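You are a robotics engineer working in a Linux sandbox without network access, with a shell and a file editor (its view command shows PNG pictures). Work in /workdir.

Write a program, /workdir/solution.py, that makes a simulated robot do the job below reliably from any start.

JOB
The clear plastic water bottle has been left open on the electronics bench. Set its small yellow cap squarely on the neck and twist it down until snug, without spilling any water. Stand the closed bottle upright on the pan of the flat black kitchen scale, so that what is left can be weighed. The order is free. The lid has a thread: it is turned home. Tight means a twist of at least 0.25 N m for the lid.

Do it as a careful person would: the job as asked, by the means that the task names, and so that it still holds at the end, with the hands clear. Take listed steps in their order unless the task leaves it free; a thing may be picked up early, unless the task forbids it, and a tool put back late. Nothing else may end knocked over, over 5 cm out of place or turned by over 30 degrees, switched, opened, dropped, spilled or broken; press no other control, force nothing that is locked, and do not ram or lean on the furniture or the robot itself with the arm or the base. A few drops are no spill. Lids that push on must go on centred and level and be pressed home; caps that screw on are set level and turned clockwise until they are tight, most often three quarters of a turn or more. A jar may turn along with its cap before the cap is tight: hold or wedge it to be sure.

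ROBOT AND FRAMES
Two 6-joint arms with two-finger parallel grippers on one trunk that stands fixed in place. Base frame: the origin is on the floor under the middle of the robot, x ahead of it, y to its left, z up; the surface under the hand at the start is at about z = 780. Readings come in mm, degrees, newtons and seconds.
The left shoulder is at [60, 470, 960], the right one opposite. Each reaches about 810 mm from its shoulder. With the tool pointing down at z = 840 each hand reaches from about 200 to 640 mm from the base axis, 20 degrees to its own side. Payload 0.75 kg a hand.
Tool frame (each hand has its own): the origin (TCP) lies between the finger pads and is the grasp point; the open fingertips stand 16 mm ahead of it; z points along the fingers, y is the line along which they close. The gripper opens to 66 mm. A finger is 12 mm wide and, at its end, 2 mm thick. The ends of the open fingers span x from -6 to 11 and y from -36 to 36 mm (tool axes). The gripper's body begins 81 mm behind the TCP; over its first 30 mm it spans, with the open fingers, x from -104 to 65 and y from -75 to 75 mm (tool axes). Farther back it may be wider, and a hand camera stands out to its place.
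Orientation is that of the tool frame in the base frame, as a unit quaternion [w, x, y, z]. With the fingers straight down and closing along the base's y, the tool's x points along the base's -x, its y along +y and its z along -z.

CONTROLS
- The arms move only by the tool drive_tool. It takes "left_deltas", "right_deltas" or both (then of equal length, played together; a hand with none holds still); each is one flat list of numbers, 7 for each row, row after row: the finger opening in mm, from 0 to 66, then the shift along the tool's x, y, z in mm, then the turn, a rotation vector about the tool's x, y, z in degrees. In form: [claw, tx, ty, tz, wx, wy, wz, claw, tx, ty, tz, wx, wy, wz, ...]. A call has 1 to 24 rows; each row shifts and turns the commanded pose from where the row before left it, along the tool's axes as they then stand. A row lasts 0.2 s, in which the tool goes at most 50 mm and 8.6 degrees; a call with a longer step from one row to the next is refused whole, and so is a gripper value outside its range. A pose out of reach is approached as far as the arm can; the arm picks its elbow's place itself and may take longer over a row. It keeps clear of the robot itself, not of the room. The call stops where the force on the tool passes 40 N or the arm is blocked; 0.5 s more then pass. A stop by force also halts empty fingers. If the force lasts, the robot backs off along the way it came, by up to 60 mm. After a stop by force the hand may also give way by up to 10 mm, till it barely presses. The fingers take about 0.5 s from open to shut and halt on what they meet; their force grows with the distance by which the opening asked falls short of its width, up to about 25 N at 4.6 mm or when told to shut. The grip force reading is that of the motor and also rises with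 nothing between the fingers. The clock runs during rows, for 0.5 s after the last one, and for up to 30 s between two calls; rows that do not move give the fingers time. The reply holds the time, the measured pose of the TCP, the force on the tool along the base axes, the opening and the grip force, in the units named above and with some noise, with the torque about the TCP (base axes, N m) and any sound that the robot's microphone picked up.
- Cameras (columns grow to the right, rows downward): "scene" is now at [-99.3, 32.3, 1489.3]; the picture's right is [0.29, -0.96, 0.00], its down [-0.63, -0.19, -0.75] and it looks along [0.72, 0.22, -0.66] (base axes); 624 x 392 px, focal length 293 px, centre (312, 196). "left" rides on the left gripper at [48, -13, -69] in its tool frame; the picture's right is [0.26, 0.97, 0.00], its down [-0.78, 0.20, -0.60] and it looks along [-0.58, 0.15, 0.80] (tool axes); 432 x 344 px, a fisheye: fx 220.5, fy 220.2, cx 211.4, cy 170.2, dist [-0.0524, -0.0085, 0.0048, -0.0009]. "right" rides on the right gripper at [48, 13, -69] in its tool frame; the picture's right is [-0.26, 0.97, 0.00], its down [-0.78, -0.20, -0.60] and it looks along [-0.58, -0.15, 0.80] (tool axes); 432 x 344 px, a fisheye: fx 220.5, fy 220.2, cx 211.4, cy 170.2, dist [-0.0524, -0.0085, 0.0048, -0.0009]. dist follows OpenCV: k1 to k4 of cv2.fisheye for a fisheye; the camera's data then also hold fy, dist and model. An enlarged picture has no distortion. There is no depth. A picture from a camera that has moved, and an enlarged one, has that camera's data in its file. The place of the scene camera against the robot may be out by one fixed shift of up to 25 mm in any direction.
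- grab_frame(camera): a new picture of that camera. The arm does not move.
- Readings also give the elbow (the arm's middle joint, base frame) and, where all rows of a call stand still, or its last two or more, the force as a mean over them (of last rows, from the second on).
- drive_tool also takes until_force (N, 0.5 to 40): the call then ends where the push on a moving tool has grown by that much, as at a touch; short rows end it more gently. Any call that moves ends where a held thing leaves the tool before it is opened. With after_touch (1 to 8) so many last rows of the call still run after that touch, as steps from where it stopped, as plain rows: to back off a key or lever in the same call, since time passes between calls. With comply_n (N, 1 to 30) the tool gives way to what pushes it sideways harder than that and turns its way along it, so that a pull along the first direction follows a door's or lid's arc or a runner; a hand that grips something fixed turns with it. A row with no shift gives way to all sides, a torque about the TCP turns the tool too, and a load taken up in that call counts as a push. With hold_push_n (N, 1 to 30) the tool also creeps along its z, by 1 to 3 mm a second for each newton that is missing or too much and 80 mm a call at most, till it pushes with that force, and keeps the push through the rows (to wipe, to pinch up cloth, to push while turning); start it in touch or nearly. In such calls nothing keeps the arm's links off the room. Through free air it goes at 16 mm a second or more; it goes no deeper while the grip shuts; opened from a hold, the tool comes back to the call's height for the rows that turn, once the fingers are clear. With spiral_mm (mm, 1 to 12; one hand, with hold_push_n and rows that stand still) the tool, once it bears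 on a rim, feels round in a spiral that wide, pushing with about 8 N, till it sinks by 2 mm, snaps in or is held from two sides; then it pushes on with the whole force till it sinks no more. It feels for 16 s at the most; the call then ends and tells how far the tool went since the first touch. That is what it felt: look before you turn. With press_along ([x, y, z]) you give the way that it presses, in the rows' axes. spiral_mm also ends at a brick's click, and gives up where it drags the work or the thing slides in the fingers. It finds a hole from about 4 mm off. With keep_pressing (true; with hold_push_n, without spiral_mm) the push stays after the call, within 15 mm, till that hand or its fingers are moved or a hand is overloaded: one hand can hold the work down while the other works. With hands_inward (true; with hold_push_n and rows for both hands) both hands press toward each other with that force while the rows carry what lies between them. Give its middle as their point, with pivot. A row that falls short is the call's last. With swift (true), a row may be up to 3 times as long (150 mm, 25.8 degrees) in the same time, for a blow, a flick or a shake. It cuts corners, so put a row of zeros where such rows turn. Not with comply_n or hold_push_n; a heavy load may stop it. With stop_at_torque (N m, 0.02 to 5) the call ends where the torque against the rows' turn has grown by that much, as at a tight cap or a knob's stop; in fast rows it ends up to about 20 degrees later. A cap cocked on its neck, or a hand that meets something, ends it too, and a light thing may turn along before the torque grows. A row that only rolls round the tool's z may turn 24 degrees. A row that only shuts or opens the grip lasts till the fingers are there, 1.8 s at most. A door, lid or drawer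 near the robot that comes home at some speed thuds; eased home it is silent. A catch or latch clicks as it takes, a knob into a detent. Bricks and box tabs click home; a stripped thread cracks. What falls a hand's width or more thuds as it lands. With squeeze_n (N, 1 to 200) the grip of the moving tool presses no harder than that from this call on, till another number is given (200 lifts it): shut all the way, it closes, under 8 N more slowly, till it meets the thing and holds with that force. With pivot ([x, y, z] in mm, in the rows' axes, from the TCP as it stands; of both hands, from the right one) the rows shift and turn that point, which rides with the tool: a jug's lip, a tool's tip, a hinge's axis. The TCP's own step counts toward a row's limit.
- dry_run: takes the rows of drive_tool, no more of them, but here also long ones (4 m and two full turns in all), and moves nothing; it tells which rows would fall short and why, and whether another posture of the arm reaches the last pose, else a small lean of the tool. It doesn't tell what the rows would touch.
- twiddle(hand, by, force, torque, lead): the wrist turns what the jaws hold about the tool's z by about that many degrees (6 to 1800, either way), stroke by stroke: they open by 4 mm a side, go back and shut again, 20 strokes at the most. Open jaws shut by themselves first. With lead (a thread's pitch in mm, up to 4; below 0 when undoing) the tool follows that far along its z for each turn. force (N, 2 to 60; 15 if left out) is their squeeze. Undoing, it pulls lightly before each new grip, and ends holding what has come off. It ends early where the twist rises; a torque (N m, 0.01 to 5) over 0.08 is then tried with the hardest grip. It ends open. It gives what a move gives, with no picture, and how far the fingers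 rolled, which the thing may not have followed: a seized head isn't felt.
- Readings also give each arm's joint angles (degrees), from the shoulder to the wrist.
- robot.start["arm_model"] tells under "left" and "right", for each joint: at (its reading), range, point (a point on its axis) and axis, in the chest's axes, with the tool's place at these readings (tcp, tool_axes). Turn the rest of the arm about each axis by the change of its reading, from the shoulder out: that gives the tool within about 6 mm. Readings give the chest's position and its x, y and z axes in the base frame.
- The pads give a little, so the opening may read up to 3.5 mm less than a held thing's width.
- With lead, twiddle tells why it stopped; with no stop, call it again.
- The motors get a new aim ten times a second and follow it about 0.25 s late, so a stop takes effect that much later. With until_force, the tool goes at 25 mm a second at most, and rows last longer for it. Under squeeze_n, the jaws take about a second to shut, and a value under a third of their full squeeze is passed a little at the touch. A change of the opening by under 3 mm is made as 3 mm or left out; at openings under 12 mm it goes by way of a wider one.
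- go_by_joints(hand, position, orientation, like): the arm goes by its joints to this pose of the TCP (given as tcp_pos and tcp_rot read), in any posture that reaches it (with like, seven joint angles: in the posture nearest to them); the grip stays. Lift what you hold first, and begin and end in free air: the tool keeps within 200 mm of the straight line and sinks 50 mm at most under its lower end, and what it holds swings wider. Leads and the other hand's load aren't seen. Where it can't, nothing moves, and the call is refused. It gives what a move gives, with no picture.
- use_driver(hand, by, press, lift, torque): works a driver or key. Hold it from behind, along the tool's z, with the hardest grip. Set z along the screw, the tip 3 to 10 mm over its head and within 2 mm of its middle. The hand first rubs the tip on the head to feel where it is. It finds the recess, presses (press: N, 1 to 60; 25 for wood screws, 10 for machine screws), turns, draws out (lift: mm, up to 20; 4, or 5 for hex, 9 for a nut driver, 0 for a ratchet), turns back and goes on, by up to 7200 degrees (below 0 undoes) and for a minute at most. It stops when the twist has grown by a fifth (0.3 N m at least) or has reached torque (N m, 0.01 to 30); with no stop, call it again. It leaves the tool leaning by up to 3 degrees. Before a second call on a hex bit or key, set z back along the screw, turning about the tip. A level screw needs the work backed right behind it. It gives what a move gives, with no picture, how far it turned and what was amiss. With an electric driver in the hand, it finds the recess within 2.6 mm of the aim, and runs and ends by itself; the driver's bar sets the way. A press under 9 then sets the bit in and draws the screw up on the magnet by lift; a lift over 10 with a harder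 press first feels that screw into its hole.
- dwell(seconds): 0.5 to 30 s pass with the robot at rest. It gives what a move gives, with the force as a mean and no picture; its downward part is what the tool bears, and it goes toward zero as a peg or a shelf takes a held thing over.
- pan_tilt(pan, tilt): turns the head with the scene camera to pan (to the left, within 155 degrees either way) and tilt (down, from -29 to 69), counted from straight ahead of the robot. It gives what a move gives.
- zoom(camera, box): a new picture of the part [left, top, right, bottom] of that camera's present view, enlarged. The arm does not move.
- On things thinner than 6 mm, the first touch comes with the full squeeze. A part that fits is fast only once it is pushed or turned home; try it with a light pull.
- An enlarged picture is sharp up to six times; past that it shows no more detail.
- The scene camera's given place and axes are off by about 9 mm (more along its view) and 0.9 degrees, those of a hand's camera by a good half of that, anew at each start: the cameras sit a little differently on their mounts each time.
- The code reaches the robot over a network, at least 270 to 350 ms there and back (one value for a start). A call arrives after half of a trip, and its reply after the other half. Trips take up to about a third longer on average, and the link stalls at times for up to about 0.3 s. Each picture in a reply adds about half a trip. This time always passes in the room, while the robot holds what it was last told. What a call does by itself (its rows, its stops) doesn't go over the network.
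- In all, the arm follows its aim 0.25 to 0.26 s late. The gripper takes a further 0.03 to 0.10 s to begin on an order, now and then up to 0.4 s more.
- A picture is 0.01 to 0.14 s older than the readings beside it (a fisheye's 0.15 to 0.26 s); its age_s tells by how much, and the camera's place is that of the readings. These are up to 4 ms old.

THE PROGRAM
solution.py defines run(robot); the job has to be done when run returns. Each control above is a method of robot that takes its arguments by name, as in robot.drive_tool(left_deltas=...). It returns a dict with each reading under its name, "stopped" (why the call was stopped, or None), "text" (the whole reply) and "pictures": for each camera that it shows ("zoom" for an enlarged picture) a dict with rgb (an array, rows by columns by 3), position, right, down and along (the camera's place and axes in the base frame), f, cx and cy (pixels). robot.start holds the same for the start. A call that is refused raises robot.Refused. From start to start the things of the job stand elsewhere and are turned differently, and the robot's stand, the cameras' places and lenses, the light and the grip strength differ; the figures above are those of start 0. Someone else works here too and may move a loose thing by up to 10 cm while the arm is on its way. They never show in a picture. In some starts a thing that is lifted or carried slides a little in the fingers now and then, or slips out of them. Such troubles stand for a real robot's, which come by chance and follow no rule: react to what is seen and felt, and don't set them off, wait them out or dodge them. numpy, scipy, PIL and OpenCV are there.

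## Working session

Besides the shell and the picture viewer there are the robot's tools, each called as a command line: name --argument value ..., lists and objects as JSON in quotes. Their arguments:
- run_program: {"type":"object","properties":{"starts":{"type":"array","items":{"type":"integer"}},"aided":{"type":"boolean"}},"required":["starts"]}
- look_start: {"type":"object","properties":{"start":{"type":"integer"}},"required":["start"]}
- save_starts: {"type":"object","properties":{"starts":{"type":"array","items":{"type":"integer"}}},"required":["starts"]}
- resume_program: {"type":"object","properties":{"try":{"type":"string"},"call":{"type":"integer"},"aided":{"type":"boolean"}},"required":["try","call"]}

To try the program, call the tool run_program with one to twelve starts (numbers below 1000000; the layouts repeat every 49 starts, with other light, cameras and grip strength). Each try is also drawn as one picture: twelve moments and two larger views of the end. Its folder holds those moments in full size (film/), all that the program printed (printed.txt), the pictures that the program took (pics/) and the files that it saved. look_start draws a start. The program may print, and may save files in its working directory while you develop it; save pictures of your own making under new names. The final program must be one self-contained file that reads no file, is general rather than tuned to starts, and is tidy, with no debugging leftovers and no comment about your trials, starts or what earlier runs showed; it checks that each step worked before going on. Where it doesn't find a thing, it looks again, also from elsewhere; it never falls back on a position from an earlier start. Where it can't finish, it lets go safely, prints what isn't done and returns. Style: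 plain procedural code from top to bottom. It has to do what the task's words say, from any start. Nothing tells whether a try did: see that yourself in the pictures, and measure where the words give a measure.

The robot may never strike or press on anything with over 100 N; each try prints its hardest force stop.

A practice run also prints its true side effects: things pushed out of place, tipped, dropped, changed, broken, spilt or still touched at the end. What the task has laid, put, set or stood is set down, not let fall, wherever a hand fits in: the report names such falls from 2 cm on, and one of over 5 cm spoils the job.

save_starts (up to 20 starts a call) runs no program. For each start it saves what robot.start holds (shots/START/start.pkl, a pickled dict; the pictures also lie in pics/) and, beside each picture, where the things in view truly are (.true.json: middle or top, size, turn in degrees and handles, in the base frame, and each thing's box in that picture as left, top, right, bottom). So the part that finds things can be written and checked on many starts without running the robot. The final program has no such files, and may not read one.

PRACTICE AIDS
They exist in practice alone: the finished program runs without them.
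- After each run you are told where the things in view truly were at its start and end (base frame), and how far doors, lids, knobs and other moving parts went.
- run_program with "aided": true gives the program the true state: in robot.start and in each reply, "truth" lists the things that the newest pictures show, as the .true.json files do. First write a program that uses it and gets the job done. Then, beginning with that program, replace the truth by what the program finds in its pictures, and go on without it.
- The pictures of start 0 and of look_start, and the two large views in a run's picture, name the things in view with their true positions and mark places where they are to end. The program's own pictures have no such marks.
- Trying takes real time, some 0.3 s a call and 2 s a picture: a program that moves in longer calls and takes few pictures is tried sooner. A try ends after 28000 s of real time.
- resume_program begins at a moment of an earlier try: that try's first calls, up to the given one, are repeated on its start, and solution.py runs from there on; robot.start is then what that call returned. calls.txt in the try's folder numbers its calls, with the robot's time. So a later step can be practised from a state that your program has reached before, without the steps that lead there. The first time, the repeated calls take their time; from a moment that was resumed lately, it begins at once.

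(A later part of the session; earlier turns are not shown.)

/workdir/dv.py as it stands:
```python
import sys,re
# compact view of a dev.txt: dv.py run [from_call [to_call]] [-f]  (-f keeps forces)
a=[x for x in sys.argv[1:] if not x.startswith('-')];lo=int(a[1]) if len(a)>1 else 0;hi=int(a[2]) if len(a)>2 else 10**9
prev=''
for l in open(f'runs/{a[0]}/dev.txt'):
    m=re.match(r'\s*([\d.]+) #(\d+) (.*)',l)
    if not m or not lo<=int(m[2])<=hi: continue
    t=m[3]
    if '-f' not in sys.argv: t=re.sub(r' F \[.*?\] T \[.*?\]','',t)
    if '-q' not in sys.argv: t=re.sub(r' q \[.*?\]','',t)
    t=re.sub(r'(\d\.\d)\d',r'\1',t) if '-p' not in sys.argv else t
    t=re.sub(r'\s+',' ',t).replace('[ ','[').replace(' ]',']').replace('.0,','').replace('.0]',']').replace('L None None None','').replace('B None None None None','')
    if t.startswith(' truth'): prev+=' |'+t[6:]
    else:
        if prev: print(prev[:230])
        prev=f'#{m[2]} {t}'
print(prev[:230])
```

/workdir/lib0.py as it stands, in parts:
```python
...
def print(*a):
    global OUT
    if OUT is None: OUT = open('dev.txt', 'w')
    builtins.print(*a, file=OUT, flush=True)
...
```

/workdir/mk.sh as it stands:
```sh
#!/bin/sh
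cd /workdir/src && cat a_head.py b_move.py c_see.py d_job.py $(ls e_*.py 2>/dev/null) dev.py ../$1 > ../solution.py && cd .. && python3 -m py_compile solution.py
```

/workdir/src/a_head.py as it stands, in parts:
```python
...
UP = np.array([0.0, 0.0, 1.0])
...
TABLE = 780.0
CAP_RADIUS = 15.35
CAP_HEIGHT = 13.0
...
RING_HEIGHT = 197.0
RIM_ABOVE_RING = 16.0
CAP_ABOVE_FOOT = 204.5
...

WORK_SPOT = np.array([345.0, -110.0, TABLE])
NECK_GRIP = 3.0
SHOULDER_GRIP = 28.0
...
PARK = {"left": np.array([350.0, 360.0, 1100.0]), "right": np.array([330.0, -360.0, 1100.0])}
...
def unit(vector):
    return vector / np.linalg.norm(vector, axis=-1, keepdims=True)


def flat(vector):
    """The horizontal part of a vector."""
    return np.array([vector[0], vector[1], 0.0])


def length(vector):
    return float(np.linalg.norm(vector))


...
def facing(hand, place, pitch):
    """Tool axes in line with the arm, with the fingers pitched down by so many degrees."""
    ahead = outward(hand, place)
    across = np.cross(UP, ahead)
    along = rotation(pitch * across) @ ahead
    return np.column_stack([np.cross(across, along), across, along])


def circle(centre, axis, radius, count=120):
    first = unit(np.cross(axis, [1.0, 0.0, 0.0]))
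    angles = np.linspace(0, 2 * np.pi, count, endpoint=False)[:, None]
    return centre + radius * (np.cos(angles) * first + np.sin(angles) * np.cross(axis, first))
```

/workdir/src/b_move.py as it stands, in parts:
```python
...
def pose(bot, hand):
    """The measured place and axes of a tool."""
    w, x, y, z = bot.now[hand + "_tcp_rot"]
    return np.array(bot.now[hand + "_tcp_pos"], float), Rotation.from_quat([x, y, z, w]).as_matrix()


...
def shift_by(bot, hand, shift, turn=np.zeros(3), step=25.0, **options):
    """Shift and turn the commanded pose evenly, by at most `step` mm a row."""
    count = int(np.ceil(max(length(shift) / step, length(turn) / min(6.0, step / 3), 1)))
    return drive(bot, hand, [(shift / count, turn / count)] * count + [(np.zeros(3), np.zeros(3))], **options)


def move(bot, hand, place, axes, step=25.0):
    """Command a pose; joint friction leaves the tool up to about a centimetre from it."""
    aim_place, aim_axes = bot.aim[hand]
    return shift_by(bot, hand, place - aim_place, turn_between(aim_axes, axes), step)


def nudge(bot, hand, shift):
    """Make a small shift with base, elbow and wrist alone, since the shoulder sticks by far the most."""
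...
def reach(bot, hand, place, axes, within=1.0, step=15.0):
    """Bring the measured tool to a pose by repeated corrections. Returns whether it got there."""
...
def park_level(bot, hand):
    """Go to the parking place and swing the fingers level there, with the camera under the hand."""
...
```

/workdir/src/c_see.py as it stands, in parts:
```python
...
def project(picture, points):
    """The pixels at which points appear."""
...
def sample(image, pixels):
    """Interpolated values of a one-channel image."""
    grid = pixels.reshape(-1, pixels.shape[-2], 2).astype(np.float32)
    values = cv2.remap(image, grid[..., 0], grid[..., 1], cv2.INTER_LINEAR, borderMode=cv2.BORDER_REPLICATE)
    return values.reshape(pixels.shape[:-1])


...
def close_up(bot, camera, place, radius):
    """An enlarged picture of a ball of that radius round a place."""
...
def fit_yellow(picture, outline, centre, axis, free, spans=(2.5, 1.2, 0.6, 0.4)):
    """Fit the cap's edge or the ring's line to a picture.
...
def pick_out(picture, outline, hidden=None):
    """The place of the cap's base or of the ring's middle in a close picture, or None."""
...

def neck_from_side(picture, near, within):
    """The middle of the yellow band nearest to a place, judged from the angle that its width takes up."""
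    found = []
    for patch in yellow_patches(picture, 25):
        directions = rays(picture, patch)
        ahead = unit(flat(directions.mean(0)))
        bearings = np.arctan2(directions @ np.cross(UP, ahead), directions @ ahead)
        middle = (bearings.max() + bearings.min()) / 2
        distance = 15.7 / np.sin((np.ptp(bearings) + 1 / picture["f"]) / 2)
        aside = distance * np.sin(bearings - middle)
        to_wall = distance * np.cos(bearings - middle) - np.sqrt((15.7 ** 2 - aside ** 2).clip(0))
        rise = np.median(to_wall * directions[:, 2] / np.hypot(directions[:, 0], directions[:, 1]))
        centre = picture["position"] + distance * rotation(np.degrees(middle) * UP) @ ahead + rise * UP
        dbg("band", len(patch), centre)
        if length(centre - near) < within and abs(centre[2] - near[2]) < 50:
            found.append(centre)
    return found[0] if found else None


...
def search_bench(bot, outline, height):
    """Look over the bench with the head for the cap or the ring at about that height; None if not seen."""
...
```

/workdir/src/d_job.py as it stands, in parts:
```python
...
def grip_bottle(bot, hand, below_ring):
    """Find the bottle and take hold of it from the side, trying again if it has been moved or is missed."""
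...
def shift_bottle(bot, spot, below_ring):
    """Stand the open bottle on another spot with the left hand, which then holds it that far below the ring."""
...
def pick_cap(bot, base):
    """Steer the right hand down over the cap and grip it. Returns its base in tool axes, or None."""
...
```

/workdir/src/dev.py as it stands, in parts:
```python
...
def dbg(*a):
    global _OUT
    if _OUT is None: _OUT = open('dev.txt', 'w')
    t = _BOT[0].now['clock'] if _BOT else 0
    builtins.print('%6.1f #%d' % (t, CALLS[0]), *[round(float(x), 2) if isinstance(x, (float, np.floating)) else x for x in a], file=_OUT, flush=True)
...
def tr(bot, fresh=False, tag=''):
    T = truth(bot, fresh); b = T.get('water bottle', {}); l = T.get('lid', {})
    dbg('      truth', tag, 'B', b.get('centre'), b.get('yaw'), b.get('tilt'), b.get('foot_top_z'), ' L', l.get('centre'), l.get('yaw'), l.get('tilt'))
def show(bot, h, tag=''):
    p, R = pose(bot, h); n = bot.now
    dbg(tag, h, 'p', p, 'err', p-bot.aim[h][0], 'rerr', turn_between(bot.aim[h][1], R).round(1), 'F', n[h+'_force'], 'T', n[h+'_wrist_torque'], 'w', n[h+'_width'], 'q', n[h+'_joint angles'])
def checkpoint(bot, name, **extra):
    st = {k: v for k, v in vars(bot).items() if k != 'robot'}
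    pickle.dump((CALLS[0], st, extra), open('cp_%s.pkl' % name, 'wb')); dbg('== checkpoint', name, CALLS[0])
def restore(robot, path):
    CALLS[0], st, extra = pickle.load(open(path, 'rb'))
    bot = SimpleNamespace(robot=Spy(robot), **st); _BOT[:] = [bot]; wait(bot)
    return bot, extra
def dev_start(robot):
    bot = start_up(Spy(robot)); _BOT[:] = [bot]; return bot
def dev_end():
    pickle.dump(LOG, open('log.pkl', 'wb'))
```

View /workdir/view/m.png

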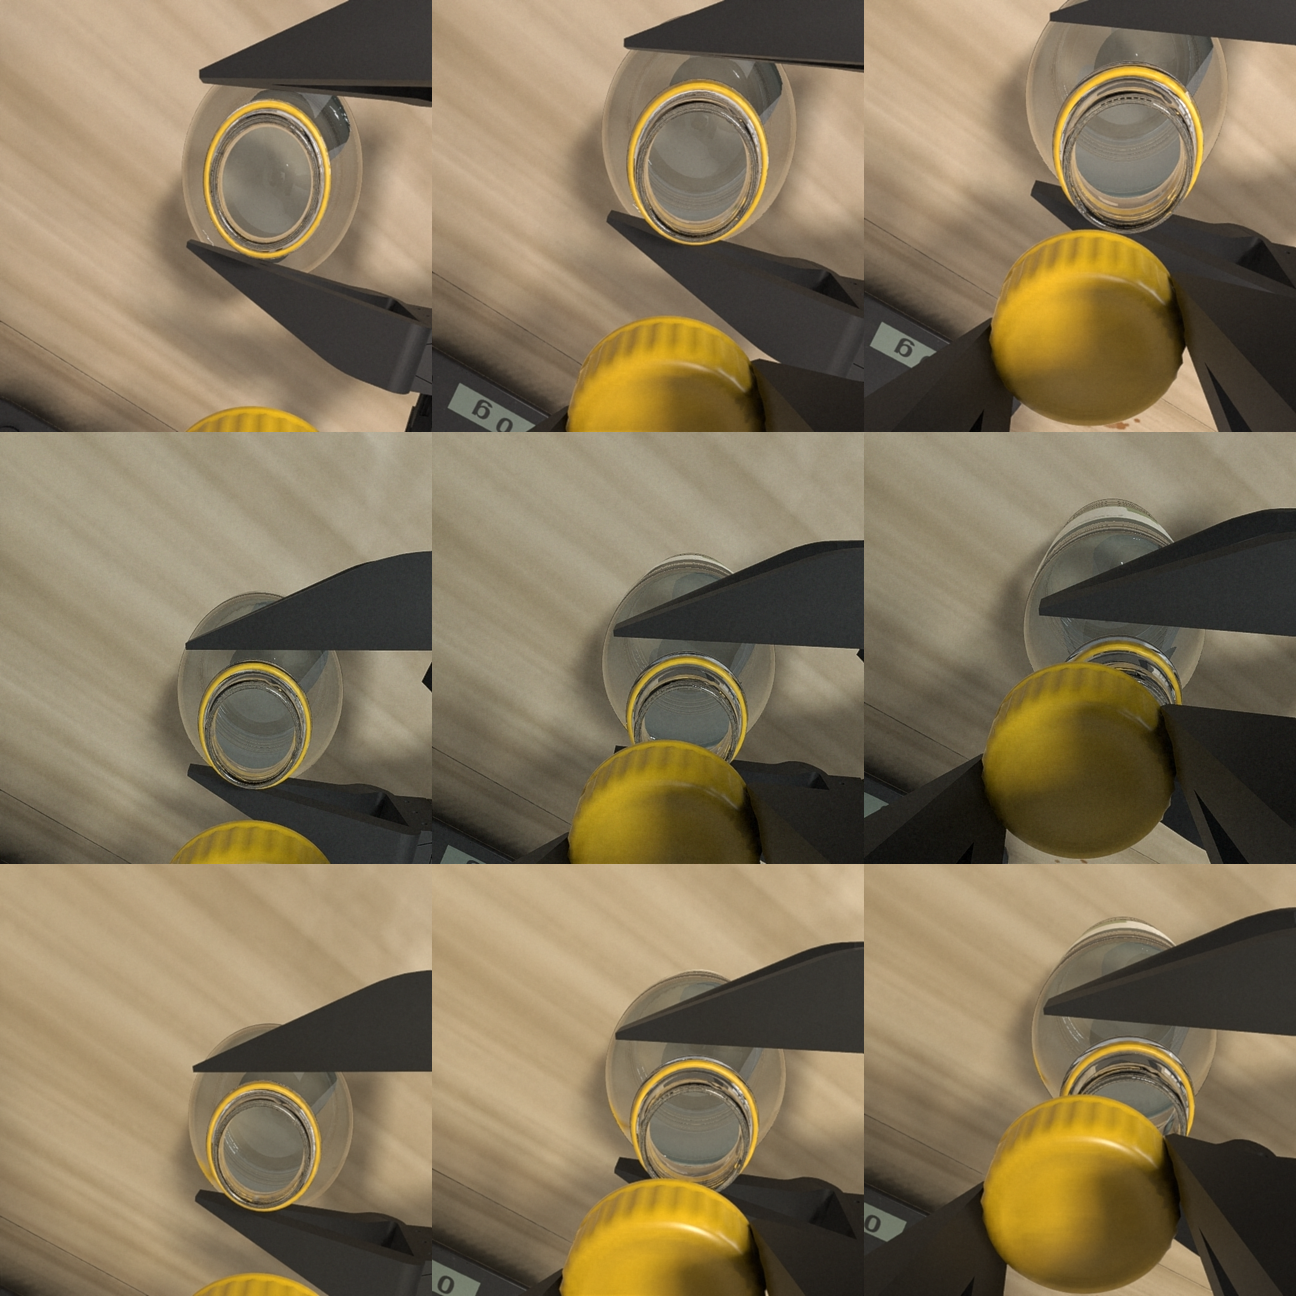

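```bash
cd /workdir && cat > e14.py <<'EOF'
def run(robot):
  bot = dev_start(robot)
  try:
    move(bot, "right", PARK["right"], facing("right", PARK["right"], 90), step=45)
    park_level(bot, "left")
    grip_bottle(bot, "left", NECK_GRIP)
    checkpoint(bot, "held")
    cap = search_bench(bot, cap_outline, TABLE); dbg("cap in scene", cap)
    bottle = pose(bot, "left")[0]
    if cap is None or bottle[1] - cap[1] < 190:
        shift_bottle(bot, np.array([380, 150, TABLE]), NECK_GRIP)
        cap = search_bench(bot, cap_outline, TABLE); dbg("cap in scene", cap)
    checkpoint(bot, "clear", cap=cap)
    held = pick_cap(bot, cap)
    shift_by(bot, "right", 60 * UP, step=10); show(bot, "right", "up"); tr(bot, True)
    P = PARK["right"]; move(bot, "right", P, facing("right", P, 90)); show(bot, "right", "wait"); tr(bot, True)
    shift_bottle(bot, WORK_SPOT, SHOULDER_GRIP)
    checkpoint(bot, "ready", held=held)
    ring = flat(pose(bot, "left")[0]) + (TABLE + RING_HEIGHT) * UP
    R = facing("right", ring, 90)
    cam = bot.view["right"]["position"] - bot.mount_error["right"]
    for k, (up, share) in enumerate(((60, .4), (22, 1), (22, 1), (35, .5), (50, 0), (20, 0), (10, 0), (5, 0))):
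        off = (1 - share) * held + share * np.array([cam[0], cam[1], held[2]])
        reach(bot, "right", ring + (RIM_ABOVE_RING + up) * UP - R @ off, R, 1.0 if k else 4, 8)
        show(bot, "right", "over %d" % up); bot.tag = 'over%d' % k
        P, A = pose(bot, "right"); cap = P + A @ held
        hidden = np.vstack([circle(cap + h * UP, UP, 18) for h in (-2, 15)])
        if k == 0:
            pic = close_up(bot, "right", ring, 55)
            ring = pick_out(pic, ring_outline, hidden)
        elif k < 5:
            pic = close_up(bot, "right", ring + 8 * UP, 24)
            if k == 2:
                bot.tag = 'body'; close_up(bot, "right", ring + 8 * UP, 36)
        else:
            pic = close_up(bot, "right", (cap + ring) / 2 + 6 * UP, 26 + up * .2)
            cap, _, sc = fit_yellow(pic, cap_outline, cap, UP, 3); held = (cap - P) @ A
            dbg("held", held, sc)
        ring, _, sr = fit_yellow(pic, ring_outline, ring, UP, 3)
        LOG[-1]['ring'] = ring; LOG[-2]['ring'] = LOG[-2].get('ring', ring)
        dbg("ring", ring, sr, "| cap-ring", cap - ring); tr(bot)
    checkpoint(bot, "over", held=held, ring=ring)
  finally:
    dev_end()
EOF
sed -i 's/WORK_SPOT = np.array(\[345.0, -110.0, TABLE\])/WORK_SPOT = np.array([340.0, -125.0, TABLE])/' src/a_head.py; ./mk.sh e14.py
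```

```text
(no output)
```

run_program --starts '[0,1,2,3,5,7]' --aided true

```text
start 0: the program ran to its end; ended at 265 s after 198 calls; force stops 0; side effects: bottle is still touched; bottle/cap is still touched; picture: runs/021_start0/film.png
truly, at the start (base frame, mm): water bottle middle [462.0, 43.0, 886.0], turned 107.0 degrees; kitchen scale pan top [675.0, -140.0, 798.0], turned -90.0 degrees; lid middle [450.0, -100.0, 786.0], turned -90.0 degrees
truly, at the end (base frame, mm): water bottle middle [326.0, -136.0, 886.0], turned 90.0 degrees; kitchen scale pan top [675.0, -140.0, 798.0], turned -90.0 degrees; lid middle [324.0, -135.0, 1010.0], turned -83.0 degrees; kitchen scale tare button middle [571.0, -195.0, 799.0], slid to -0.0 (shut 0.0, open 2.0); kitchen scale middle [657.0, -140.0, 789.0], turned -90.0 degrees; radio transmitter middle [649.0, 140.0, 800.0], turned -90.0 degrees
truly, parts that move: kitchen scale tare button slides from 0 (shut) to 2 (open) mm: -0 at the start, -0 to -0 on the way, -0 at the end; throttle stick turns from 0 (shut) to 48 (open) degrees: -0 at the start, -0 to -0 on the way, -0 at the end; arming switch turns from 0 (shut) to 40 (open) degrees: -0 at the start, -0 to -0 on the way, -0 at the end; pitch stick turns from 0 (shut) to 24 (open) degrees: -0 at the start, -0 to -0 on the way, -0 at the end; radio power key slides from 0 (shut) to 2 (open) mm: -0 at the start, -0 to -0 on the way, -0 at the end

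start 1: the program ran to its end; ended at 274 s after 214 calls; force stops 0; side effects: bottle is still touched; bottle/cap is still touched; picture: runs/021_start1/film.png
truly, at the start (base frame, mm): water bottle middle [373.0, -65.0, 886.0], turned 104.0 degrees; kitchen scale pan top [675.0, -140.0, 798.0], turned -90.0 degrees; lid middle [450.0, -100.0, 786.0], turned -90.0 degrees; kitchen scale tare button middle [571.0, -195.0, 799.0], slid to -0.0 (shut 0.0, open 2.0)
truly, at the end (base frame, mm): water bottle middle [345.0, -122.0, 887.0], turned 100.0 degrees; kitchen scale pan top [675.0, -140.0, 798.0], turned -90.0 degrees; lid middle [345.0, -123.0, 1010.0], turned -83.0 degrees; kitchen scale tare button middle [571.0, -195.0, 799.0], slid to -0.0 (shut 0.0, open 2.0); kitchen scale middle [657.0, -140.0, 789.0], turned -90.0 degrees; radio transmitter middle [649.0, 140.0, 800.0], turned -90.0 degrees
truly, parts that move: kitchen scale tare button slides from 0 (shut) to 2 (open) mm: -0 at the start, -0 to -0 on the way, -0 at the end; throttle stick turns from 0 (shut) to 48 (open) degrees: -0 at the start, -0 to -0 on the way, -0 at the end; pitch stick turns from 0 (shut) to 24 (open) degrees: -0 at the start, -0 to -0 on the way, -0 at the end; radio power key slides from 0 (shut) to 2 (open) mm: -0 at the start, -0 to -0 on the way, -0 at the end; arming switch turns from 0 (shut) to 40 (open) degrees: -0 at the start, -0 to -0 on the way, -0 at the end

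start 2: the program ran to its end; ended at 281 s after 218 calls; force stops 0; side effects: bottle is still touched; bottle/cap is still touched; picture: runs/021_start2/film.png
truly, at the start (base frame, mm): water bottle middle [451.0, -53.0, 886.0], turned 20.0 degrees; kitchen scale pan top [675.0, -190.0, 798.0], turned -90.0 degrees; lid middle [450.0, -150.0, 786.0], turned -90.0 degrees
truly, at the end (base frame, mm): water bottle middle [336.0, -135.0, 887.0], turned 5.0 degrees; lid middle [336.0, -134.0, 1010.0], turned -83.0 degrees; kitchen scale tare button middle [571.0, -245.0, 799.0], slid to -0.0 (shut 0.0, open 2.0); kitchen scale middle [657.0, -190.0, 789.0], turned -90.0 degrees; radio transmitter middle [649.0, 90.0, 800.0], turned -90.0 degrees
truly, parts that move: kitchen scale tare button slides from 0 (shut) to 2 (open) mm: -0 at the start, -0 to -0 on the way, -0 at the end; throttle stick turns from 0 (shut) to 48 (open) degrees: -0 at the start, -0 to -0 on the way, -0 at the end; pitch stick turns from 0 (shut) to 24 (open) degrees: -0 at the start, -0 to -0 on the way, -0 at the end; radio power key slides from 0 (shut) to 2 (open) mm: -0 at the start, -0 to -0 on the way, -0 at the end; arming switch turns from 0 (shut) to 40 (open) degrees: -0 at the start, -0 to -0 on the way, -0 at the end

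start 3: the program ran to its end; ended at 345 s after 248 calls; force stops 0; side effects: bottle is still touched; bottle/cap is still touched; picture: runs/021_start3/film.png
truly, at the start (base frame, mm): water bottle middle [414.0, 30.0, 886.0], turned 16.0 degrees; kitchen scale pan top [675.0, -190.0, 798.0], turned -90.0 degrees; lid middle [450.0, -150.0, 786.0], turned -90.0 degrees
truly, at the end (base frame, mm): water bottle middle [342.0, -133.0, 887.0], turned 6.0 degrees; lid middle [343.0, -133.0, 1010.0], turned -81.0 degrees; kitchen scale tare button middle [571.0, -245.0, 799.0], slid to -0.0 (shut 0.0, open 2.0); kitchen scale middle [657.0, -190.0, 789.0], turned -90.0 degrees; radio transmitter middle [649.0, 90.0, 800.0], turned -90.0 degrees
truly, parts that move: kitchen scale tare button slides from 0 (shut) to 2 (open) mm: -0 at the start, -0 to -0 on the way, -0 at the end; throttle stick turns from 0 (shut) to 48 (open) degrees: -0 at the start, -0 to -0 on the way, -0 at the end; radio power key slides from 0 (shut) to 2 (open) mm: -0 at the start, -0 to -0 on the way, -0 at the end; pitch stick turns from 0 (shut) to 24 (open) degrees: -0 at the start, -0 to -0 on the way, -0 at the end; arming switch turns from 0 (shut) to 40 (open) degrees: -0 at the start, -0 to -0 on the way, -0 at the end

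start 5: the program ran to its end; ended at 279 s after 207 calls; force stops 0; side effects: bottle is still touched; bottle/cap is still touched; picture: runs/021_start5/film.png
truly, at the start (base frame, mm): water bottle middle [362.0, -21.0, 886.0], turned 92.0 degrees; kitchen scale pan top [675.0, -140.0, 798.0], turned -90.0 degrees; lid middle [450.0, -100.0, 786.0], turned -90.0 degrees
truly, at the end (base frame, mm): water bottle middle [351.0, -123.0, 887.0], turned 87.0 degrees; kitchen scale pan top [675.0, -140.0, 798.0], turned -90.0 degrees; lid middle [352.0, -122.0, 1010.0], turned -84.0 degrees; kitchen scale tare button middle [571.0, -195.0, 799.0], slid to -0.0 (shut 0.0, open 2.0); kitchen scale middle [657.0, -140.0, 789.0], turned -90.0 degrees; radio transmitter middle [649.0, 140.0, 800.0], turned -90.0 degrees
truly, parts that move: kitchen scale tare button slides from 0 (shut) to 2 (open) mm: -0 at the start, -0 to -0 on the way, -0 at the end; throttle stick turns from 0 (shut) to 48 (open) degrees: -0 at the start, -0 to -0 on the way, -0 at the end; arming switch turns from 0 (shut) to 40 (open) degrees: -0 at the start, -0 to -0 on the way, -0 at the end; pitch stick turns from 0 (shut) to 24 (open) degrees: -0 at the start, -0 to -0 on the way, -0 at the end; radio power key slides from 0 (shut) to 2 (open) mm: -0 at the start, -0 to -0 on the way, -0 at the end

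start 7: the program ran to its end; ended at 238 s after 173 calls; force stops 0; side effects: bottle is still touched; bottle/cap is still touched; picture: runs/021_start7/film.png
truly, at the start (base frame, mm): water bottle middle [458.0, 141.0, 886.0], turned -48.0 degrees; kitchen scale pan top [675.0, -90.0, 798.0], turned -90.0 degrees; lid middle [450.0, -50.0, 786.0], turned -90.0 degrees
truly, at the end (base frame, mm): water bottle middle [347.0, -130.0, 887.0], turned -74.0 degrees; kitchen scale pan top [675.0, -90.0, 798.0], turned -90.0 degrees; lid middle [347.0, -130.0, 1011.0], turned -78.0 degrees; kitchen scale middle [657.0, -90.0, 789.0], turned -90.0 degrees
truly, parts that move: throttle stick turns from 0 (shut) to 48 (open) degrees: -0 at the start, -0 to -0 on the way, -0 at the end; arming switch turns from 0 (shut) to 40 (open) degrees: -0 at the start, -0 to -0 on the way, -0 at the end; kitchen scale tare button slides from 0 (shut) to 2 (open) mm: -0 at the start, -0 to -0 on the way, -0 at the end; pitch stick turns from 0 (shut) to 24 (open) degrees: -0 at the start, -0 to -0 on the way, -0 at the end; radio power key slides from 0 (shut) to 2 (open) mm: -0 at the start, -0 to -0 on the way, -0 at the end
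```

```bash
cd /workdir && cat > ld.py <<'EOF'
import pickle,cv2,numpy as np,sys
from types import SimpleNamespace
src=''.join(open('/workdir/src/'+f).read() for f in ('a_head.py','b_move.py','c_see.py'))
exec(src)
def dbg(*a): pass
np.set_printoptions(precision=2,suppress=True,linewidth=200)
def pics(run,tag=None):
    out=[]
    for l in pickle.load(open(f'/workdir/runs/{run}/log.pkl','rb')):
        if tag is not None and not l['tag'].startswith(tag): continue
        p=dict(l['pic']); p['position']=np.array(p['position'],float)
        if l['cam'] in l['mount']:
            p['position']-=pose(SimpleNamespace(now=l['now']),l['cam'])[1]@l['mount'][l['cam']]
        p['log']=l; out.append(p)
    return out
def save(rows,name='m',scale=1):
    M=np.vstack([np.hstack(r) for r in rows])[...,::-1]
    cv2.imwrite(f'/workdir/view/{name}.png',cv2.resize(M,None,fx=scale,fy=scale,interpolation=cv2.INTER_AREA))
EOF
python3 - <<'EOF'
exec(open('/workdir/ld.py').read())
P=[pics(f'021_start{s}','over2')[0]['rgb'] for s in (0,1,2,3,5,7)]
save([P[:3],P[3:]])
EOF
for s in 0 1 2; do python3 dv.py 021_start$s -p | grep -E "^#[0-9]+ (ring|held)" | sed 's/| B.*//' ; echo; done
```

```text
#165 ring [322.35 -133.69 983.18] 1.0 | cap-ring [40.84 9.21 71.04] 
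#168 ring [323.25 -134.3 982.21] 0.99 | cap-ring [43.12 22.51 38.54] 
#177 ring [323.13 -134.2 982.18] 1.0 | cap-ring [42.78 20.83 38.35] 
#180 ring [322.6 -134.33 982.73] 0.94 | cap-ring [22.17 11.12 51.] 
#188 ring [321.56 -133.8 982.06] 0.88 | cap-ring [0.68 -0.4 66.07] 
#191 held [2.48 -0.01 17.51] 0.48
#191 ring [322.36 -134.87 981.42] 0.68 | cap-ring [-8.03 3.43 41.27] 
#195 held [3.24 -0.02 17.09] 0.79
#195 ring [322.95 -135.59 982.49] 0.71 | cap-ring [-0.53 -0.4 25.58] 
#198 held [3.21 0.32 16.98] 0.79
#198 ring [323. -135.6 982.17] 0.68 | cap-ring [-0.48 0.13 21.29] 

#182 ring [344.04 -124.79 982.72] 1.0 | cap-ring [12.58 -2.21 72.57] 
#185 ring [346.39 -126.01 981.79] 1.0 | cap-ring [32.32 22.49 38.92] 
#188 ring [346.64 -126.17 981.89] 1.0 | cap-ring [34.69 21.58 38.42] 
#191 ring [345.62 -125.06 982.07] 0.96 | cap-ring [18.53 9.97 51.32] 
#199 ring [344.34 -124.33 982.08] 0.96 | cap-ring [1.05 -0.97 66.61] 
#207 held [1.8 0.1 16.93] 0.76
#207 ring [344.83 -124.73 982.05] 0.85 | cap-ring [-0.24 1.37 37.4] 
#210 held [1.82 -0.02 16.68] 0.73
#210 ring [344.94 -124.76 982.13] 0.71 | cap-ring [-0.52 -0.09 25.8] 
#214 held [1.69 0.11 16.89] 0.78
#214 ring [345. -124.81 982.12] 0.67 | cap-ring [0.05 -0.09 20.58] 

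#188 ring [329.7 -128.68 984.5] 0.94 | cap-ring [28.32 1.37 70.73] 
#190 ring [331.24 -134.84 947.34] 0.0 | cap-ring [38.92 27.52 75.6] 
#199 ring [331.22 -133.51 969.17] 0.35 | cap-ring [41.22 20.18 18.46] 
#203 ring [330.86 -130.47 983.42] 0.91 | cap-ring [20.22 8.2 37.22] 
#207 ring [328.59 -128.32 983.12] 0.96 | cap-ring [1.38 -2.45 66.51] 
#212 held [3.14 0.15 24.65] 0.82
#212 ring [329.74 -129.61 981.69] 0.76 | cap-ring [-1.52 1.4 31.04] 
#215 held [3.05 -0.02 24.89] 0.83
#215 ring [330.26 -130.27 981.73] 0.73 | cap-ring [-0.48 1.11 25.35] 
#218 held [3.38 -0.11 24.8] 0.81
#218 ring [330. -130.58 982.01] 0.72 | cap-ring [0.63 0.38 21.47] 
```

View /workdir/view/m.png

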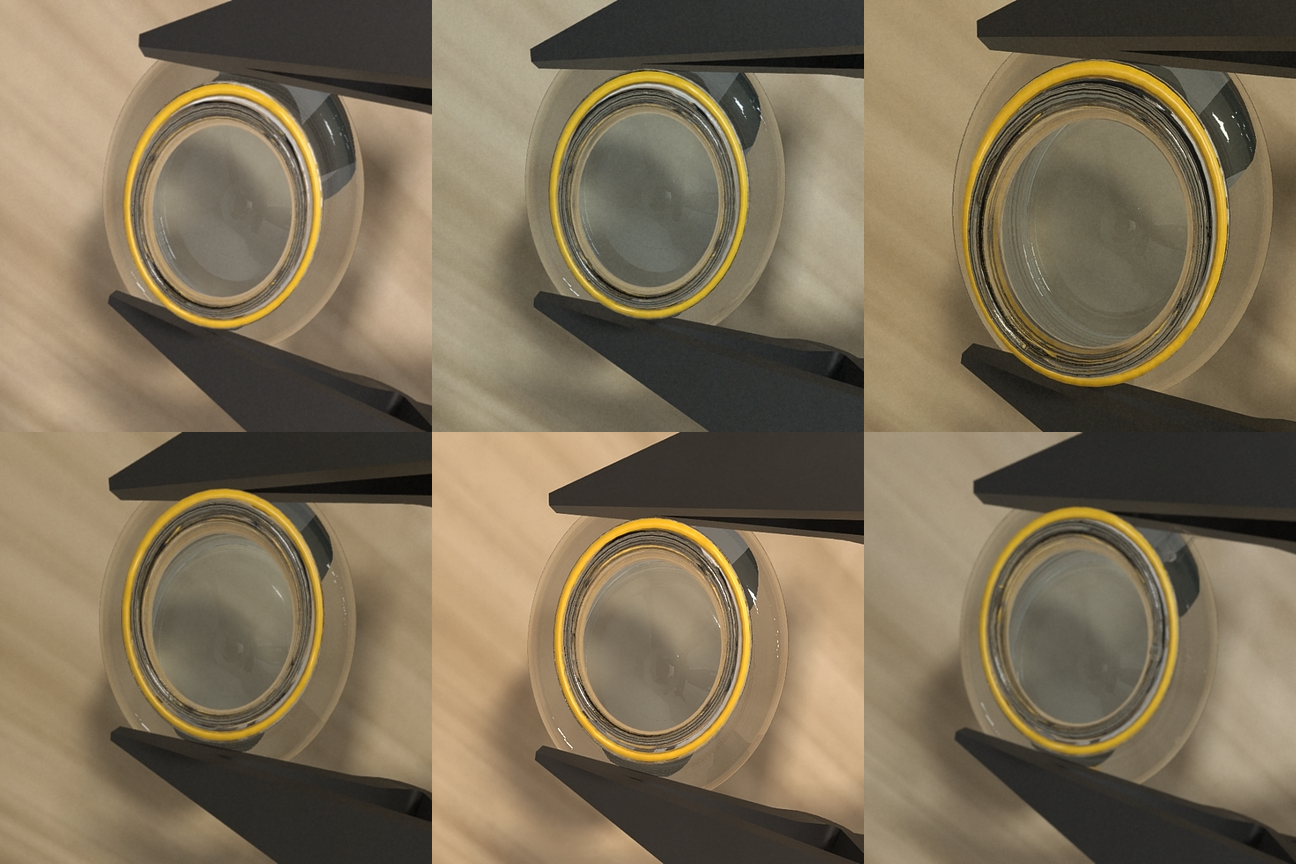

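```bash
cd /workdir && cat > an10.py <<'EOF'
exec(open('/workdir/ld.py').read())
def polar(p,c,radii,n=180):
    g=np.log(cv2.GaussianBlur(p['rgb'].astype(np.float32).mean(2),(0,0),0.8)+8)
    d=circle(np.zeros(3),UP,1.0,n)
    return sample(g,project(p,c+d[:,None]*radii[None,:,None])),d
def hough(p,c,radii,span,sign,w=0.25,cap=0.5):
    g=np.log(cv2.GaussianBlur(p['rgb'].astype(np.float32).mean(2),(0,0),0.8)+8)
    d=circle(np.zeros(3),UP,1.0,90); best=c.copy(); R=np.mean(radii)
    for sp,rs in ((span,radii),(span/6,None)):
        t=np.linspace(-sp,sp,21); rs=rs if rs is not None else R+np.linspace(-.15,.15,7)
        X,Y,RR=[a.ravel() for a in np.meshgrid(t,t,rs)]
        C=best+np.c_[X,Y,0*X]
        a=sample(g,project(p,C[:,None]+d*(RR[:,None,None]-w))); b=sample(g,project(p,C[:,None]+d*(RR[:,None,None]+w)))
        sc=np.clip(sign*(a-b),-cap,cap).mean(1); k=sc.argmax(); best=C[k]; R=RR[k]
    return best,R,sc[k]
rows=[]
for s in (0,1,2,3,5,7):
    row=[]
    for tag in ('over1','over2','over3','over4'):
        p=pics(f'021_start{s}',tag)[0]
        ring=pick_out(p,ring_outline)
        if ring is None: print(s,tag,'none'); row.append(np.zeros((140,360,3),np.uint8)); continue
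        ring,_,sh=fit_yellow(p,ring_outline,ring,UP,3)
        rim,R,sc=hough(p,ring+16*UP,np.arange(9.5,11.6,.15),1.8,1)
        v=p['position']-ring; 
        txt=f'{s} {tag} off {np.degrees(np.arctan2(length(flat(v)),v[2])):.0f} ring {ring} rim-ring {(rim-ring)[:2]} R {R:.2f} sc {sc:.2f}'
        if tag=='over2':
            q=pics(f'021_start{s}','body')[0]
            b,Rb,sb=hough(q,ring-60*UP,np.arange(30,34,.3),6,1,0.3,0.08); txt+=f' body {(ring-b)[:2]*16/60} R {Rb:.1f} {sb:.3f}'
        print(txt)
        im,_=polar(p,rim,np.linspace(8,15,140),360); im=np.clip((im.T-3)*100,0,255).astype(np.uint8); row.append(np.dstack([im]*3))
    rows.append(row)
save(rows)
EOF
python3 an10.py
```

```text
0 over1 off 0 ring [ 323.26 -134.3   982.25] rim-ring [ 0.21 -0.3 ] R 10.50 sc 0.38
0 over2 off 1 ring [ 323.13 -134.2   982.16] rim-ring [ 0.27 -0.36] R 10.55 sc 0.39 body [ 0.69 -0.4 ] R 30.8 0.026
0 over3 off 10 ring [ 322.6  -134.32  982.7 ] rim-ring [-0.69 -0.75] R 10.40 sc 0.25
0 over4 none
1 over1 off 2 ring [ 346.38 -126.01  981.76] rim-ring [-0.09  0.  ] R 10.50 sc 0.38
1 over2 off 1 ring [ 346.64 -126.17  981.9 ] rim-ring [ 0.09 -0.06] R 10.50 sc 0.36 body [ 0.29 -0.13] R 30.2 0.027
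1 over3 off 9 ring [ 345.62 -125.07  982.1 ] rim-ring [-1.53 -0.93] R 11.05 sc 0.28
1 over4 off 16 ring [ 344.34 -124.33  982.08] rim-ring [-1.59 -1.11] R 10.60 sc 0.15
2 over1 off 1 ring [ 332.07 -130.8   982.39] rim-ring [ 0.24 -0.57] R 10.65 sc 0.33
2 over2 off 2 ring [ 333.05 -132.66  984.23] rim-ring [-0.12 -0.96] R 10.15 sc 0.34 body [ 0.61 -1.07] R 29.9 0.047
2 over3 off 11 ring [ 330.85 -130.47  983.44] rim-ring [-1.38 -1.08] R 11.10 sc 0.30
2 over4 none
3 over1 off 1 ring [ 344.1  -130.37  981.08] rim-ring [ 0.12 -0.18] R 10.40 sc 0.36
3 over2 off 1 ring [ 344.32 -130.83  981.32] rim-ring [ 0.24 -0.24] R 10.35 sc 0.35 body [-0.43 -0.35] R 31.1 0.022
3 over3 off 9 ring [ 343.39 -129.33  982.1 ] rim-ring [-0.69 -0.75] R 10.65 sc 0.28
3 over4 none
5 over1 off 0 ring [ 349.93 -116.74  981.83] rim-ring [-0.33 -0.48] R 10.70 sc 0.35
5 over2 off 0 ring [ 350.03 -116.76  981.59] rim-ring [-0.36 -0.42] R 10.65 sc 0.34 body [-0.32 -0.72] R 30.3 0.027
5 over3 off 12 ring [ 350.04 -117.11  983.8 ] rim-ring [-0.93 -1.08] R 10.60 sc 0.29
5 over4 off 21 ring [ 350.46 -117.12  984.67] rim-ring [-1.68 -1.32] R 10.45 sc 0.16
7 over1 off 1 ring [ 343.37 -120.98  979.03] rim-ring [-0.06 -0.48] R 10.60 sc 0.32
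7 over2 off 1 ring [ 343.72 -121.37  979.21] rim-ring [-0.09 -0.45] R 10.60 sc 0.33 body [1.09 1.87] R 30.4 0.017
7 over3 off 10 ring [ 343.38 -121.64  981.02] rim-ring [-1.83 -1.62] R 10.85 sc 0.17
7 over4 off 18 ring [ 343.96 -121.87  982.73] rim-ring [-2.01 -1.05] R 11.15 sc 0.12
```

View /workdir/view/m.png

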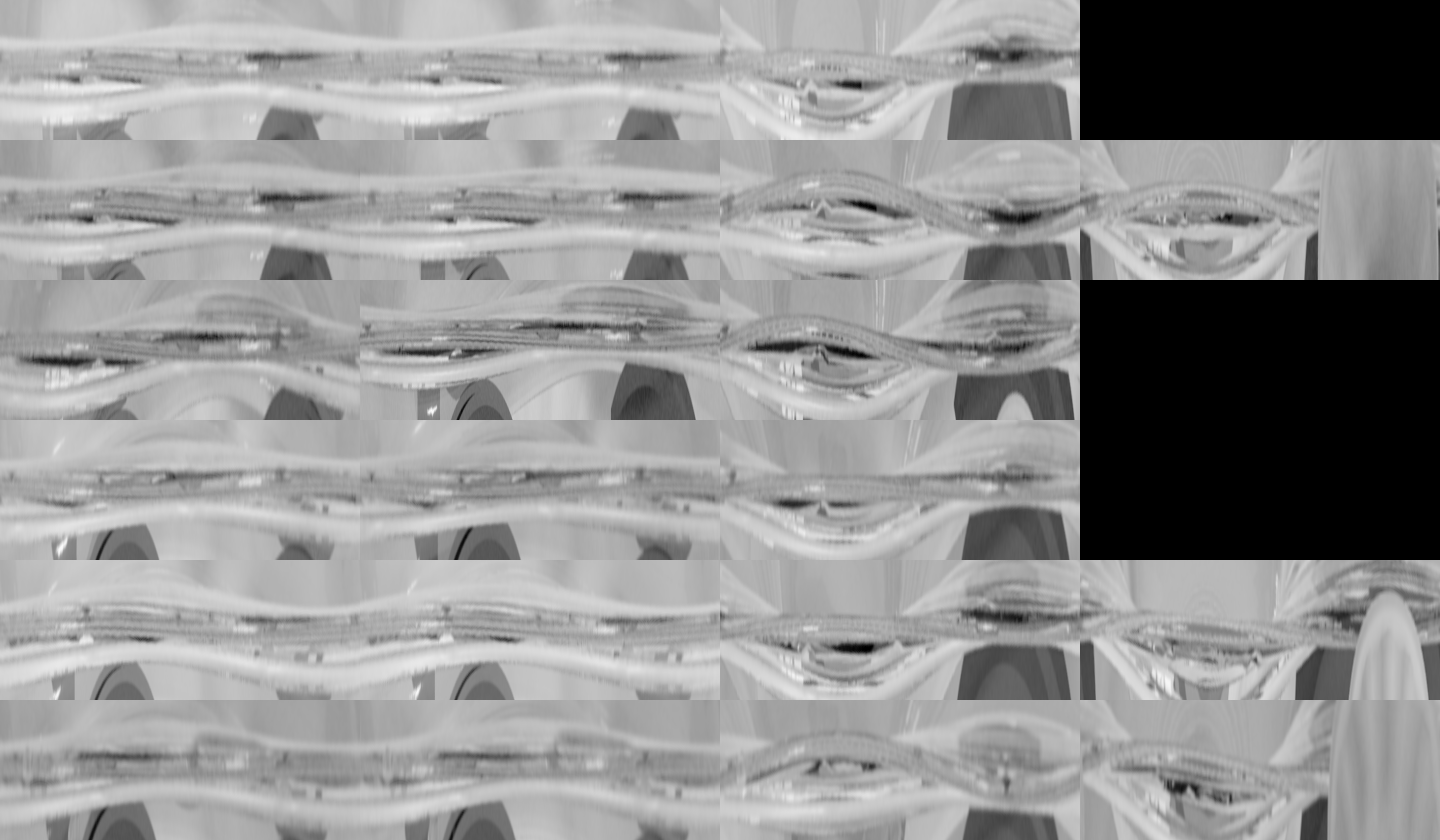

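```bash
cd /workdir && sed -i 's/^RIM_ABOVE_RING = 16.0/RIM_ABOVE_RING = 11.0\nMOUTH_RADIUS = 10.5/' src/a_head.py && python3 - <<'EOF'
s=open('/workdir/src/c_see.py').read()
a=s.index('def neck_from_side')
s=s[:a]+'''def bottle_axis(picture, ring):
    """The bottle's axis, from where its dark rim lies within the ring in a picture taken down the neck."""
    grey = np.log(cv2.GaussianBlur(picture["rgb"].astype(np.float32).mean(2), (0, 0), 0.8) + 8)
    spokes = circle(np.zeros(3), UP, 1.0, 90)
    mouth, radius = ring + RIM_ABOVE_RING * UP, MOUTH_RADIUS
    for span in (1.4, 0.25):
        ticks = np.linspace(-span, span, 19)
        x, y, wider = (part.ravel() for part in np.meshgrid(ticks, ticks, ticks[::2] / 2))
        middles = mouth + np.column_stack([x, y, 0 * x])
        inner, outer = (sample(grey, project(picture, middles[:, None] + spokes * (radius + wider + side)[:, None, None]))
                        for side in (-0.25, 0.25))
        score = np.clip(inner - outer, -0.5, 0.5).mean(1)
        mouth, radius = middles[score.argmax()], radius + wider[score.argmax()]
    dbg("axis", (mouth - ring)[:2], radius, score.max())
    return unit(mouth - ring) if score.max() > 0.2 else UP


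'''+s[a:]
open('/workdir/src/c_see.py','w').write(s)
EOF
cat > src/e_seat.py <<'EOF'
# ---------------------------------------------------------------- setting the cap on the neck

def held_cap(bot):
    """Where the base of the cap in the right hand is now."""
    place, axes = pose(bot, "right")
    return place + axes @ bot.cap_in_tool


def round_held_cap(bot):
    """Points that enclose the held cap, to hide it when the ring is looked for."""
    return np.vstack([circle(held_cap(bot) + height * UP, UP, CAP_RADIUS + 2.5) for height in (-2, CAP_HEIGHT + 2)])


def look_down_bottle(bot):
    """Bring the right camera over the open neck. Returns the ring's middle and the bottle's axis, or None."""
    ring, axis = flat(pose(bot, "left")[0]) + (TABLE + RING_HEIGHT) * UP, UP
    axes = facing("right", ring, 90)
    lens = bot.view["right"]["position"] - bot.mount_error.get("right", 0)
    found = 0
    for aside in (0, 0, 0, 20, 0, 0, -20, 0, 0):
        reach(bot, "right", ring + (130 if found else 155) * axis - axes @ lens + aside * axes[:, 1], axes, 2.5, 12)
        show(bot, "right", "look down")
        picture = close_up(bot, "right", ring, 26 if found else 60)
        seen = pick_out(picture, ring_outline, round_held_cap(bot))
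        if seen is None:
            found = 0
            continue
        ring, found = seen, found + 1
        if found > 1:
            axis = bottle_axis(picture, ring)
        if found == 3:
            return ring, axis
    return None


def measure_fit(bot, ring, axis, span):
    """Measure the held cap and the ring in one picture. Returns the ring's middle, or None if either is unclear."""
    cap = held_cap(bot)
    picture = close_up(bot, "right", (cap + ring) / 2 + 6 * UP, 23 + 0.3 * (cap - ring)[2])
    spans = (span, span / 2, 0.8, 0.5, 0.4)
    cap, _, cap_share = fit_yellow(picture, cap_outline, cap, axis, 3, spans)
    seen, _, ring_share = fit_yellow(picture, ring_outline, ring, axis, 3, spans)
    place, axes = pose(bot, "right")
    dbg("fit held", (cap - place) @ axes, cap_share, "ring", seen, ring_share)
    if cap_share < 0.55 or ring_share < 0.45:
        return None
    bot.cap_in_tool = (cap - place) @ axes
    return seen


def gap_and_miss(bot, rim, axis):
    """How far the held cap is above the rim, and the sideways shift that would centre it."""
    miss = rim - held_cap(bot)
    gap = -miss @ axis
    return gap, miss + gap * axis


def sink_cap(bot, rim, axis, goal):
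    """Lower the cap along the bottle's axis until it is `goal` above the rim, or is held up. Returns the gap."""
    pushed = 0.0
    gap, miss = gap_and_miss(bot, rim, axis)
    for _ in range(45):
        centred = length(miss) < 0.3 + 0.08 * max(gap - 2, 0) or gap < 0
        if gap < goal + 0.5 and centred or pushed > 4.5:
            break
        down = min(np.clip(0.4 * gap, 1.5, 5), max(gap - goal, 1.0)) if centred else 0.4 * (gap > goal)
        nudge(bot, "right", (0.9 if gap > -2 else 0.3) * miss - down * axis)
        before, (gap, miss) = gap, gap_and_miss(bot, rim, axis)
        pushed = max(pushed + down - (before - gap), 0) if gap < 2 else 0
        dbg("  sink", gap, miss @ pose(bot, "right")[1][:, :2], "pushed", pushed, "F", bot.now["right_force"][2])
    return gap


EOF
cat > e16.py <<'EOF'
def run(robot):
  s = round(robot.start["right_tcp_pos"][0], 0)
  import glob
  for f in sorted(glob.glob('/workdir/runs/021_start*/cp_ready.pkl')):
      st = pickle.load(open(f, 'rb'))[1]
      if length(np.array(st['now']['left_tcp_pos']) - robot.start['left_tcp_pos']) < 1.0 and abs(st['now']['clock'] - robot.start['clock']) < 3: break
  else: raise Exception('no checkpoint')
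  bot, ex = restore(robot, f)
  try:
    bot.cap_in_tool = ex['held']
    ring, axis = look_down_bottle(bot)
    R = facing("right", ring, 90)
    reach(bot, "right", ring + (RIM_ABOVE_RING + 28) * axis - R @ bot.cap_in_tool, R, 2, 10)
    ring = measure_fit(bot, ring, axis, 8 if bot.cap_in_tool[2] < 20 else 4); ring = measure_fit(bot, ring, axis, 2)
    for off in ((0, 0), (.8, 0), (-.8, 0), (0, .8), (0, -.8), (1.4, 0), (-1.4, 0), (0, 1.4), (0, -1.4)):
        o = R[:, :2] @ off
        for goal in (9, 3):
            sink_cap(bot, ring + RIM_ABOVE_RING * axis + o, axis, goal)
            ring = measure_fit(bot, ring, axis, 1.6)
        gap = sink_cap(bot, ring + RIM_ABOVE_RING * axis + o, axis, -12)
        r2 = measure_fit(bot, ring, axis, 1.6)
        g2, m2 = gap_and_miss(bot, (ring if r2 is None else r2) + RIM_ABOVE_RING * axis, axis)
        dbg("RESULT", off, "gap", gap, "seen", g2, -m2 @ R[:, :2]); tr(bot)
        for k in range(12):
            g, m = gap_and_miss(bot, ring + RIM_ABOVE_RING * axis, axis)
            if g > 14: break
            nudge(bot, "right", 4 * axis + 0.5 * m)
  finally:
    dev_end()
EOF
./mk.sh e16.py; for s in 0 1 2 3 5 7; do grep "checkpoint ready" runs/021_start$s/dev.txt; done; sed -n 160,164p runs/021_start0/calls.txt
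```

```text
 217.3 #162 == checkpoint ready 162
 227.7 #179 == checkpoint ready 179
 238.0 #185 == checkpoint ready 185
 289.4 #208 == checkpoint ready 208
 231.5 #172 == checkpoint ready 172
 189.5 #138 == checkpoint ready 138
160 215.7 s drive_tool
161 217.3 s drive_tool
162 217.6 s grab_frame
163 223.5 s drive_tool
164 225.9 s drive_tool
```

resume_program --try "021_start0" --call 162 --aided true

```text
start 0: the program crashed; ended at 331 s after 89 calls; force stops 0; side effects: bottle is still touched; bottle/cap is still touched; picture: runs/022_start0/film.png
truly, at the start (base frame, mm): water bottle middle [462.0, 43.0, 886.0], turned 107.0 degrees; kitchen scale pan top [675.0, -140.0, 798.0], turned -90.0 degrees; lid middle [450.0, -100.0, 786.0], turned -90.0 degrees
truly, at the end (base frame, mm): water bottle middle [326.0, -136.0, 887.0], turned 91.0 degrees; kitchen scale pan top [675.0, -140.0, 798.0], turned -90.0 degrees; lid middle [324.0, -137.0, 1001.0], turned -82.0 degrees; kitchen scale tare button middle [571.0, -195.0, 799.0], slid to -0.0 (shut 0.0, open 2.0); kitchen scale middle [657.0, -140.0, 789.0], turned -90.0 degrees; radio transmitter middle [649.0, 140.0, 800.0], turned -90.0 degrees
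truly, parts that move: kitchen scale tare button slides from 0 (shut) to 2 (open) mm: -0 at the start, -0 to -0 on the way, -0 at the end
Traceback (most recent call last):
  File "solution.py", line 803, in run
    gap = sink_cap(bot, ring + RIM_ABOVE_RING * axis + o, axis, -12)
                        ~~~~~^~~~~~~~~~~~~~~~~~~~~~~
TypeError: unsupported operand type(s) for +: 'NoneType' and 'float'
```

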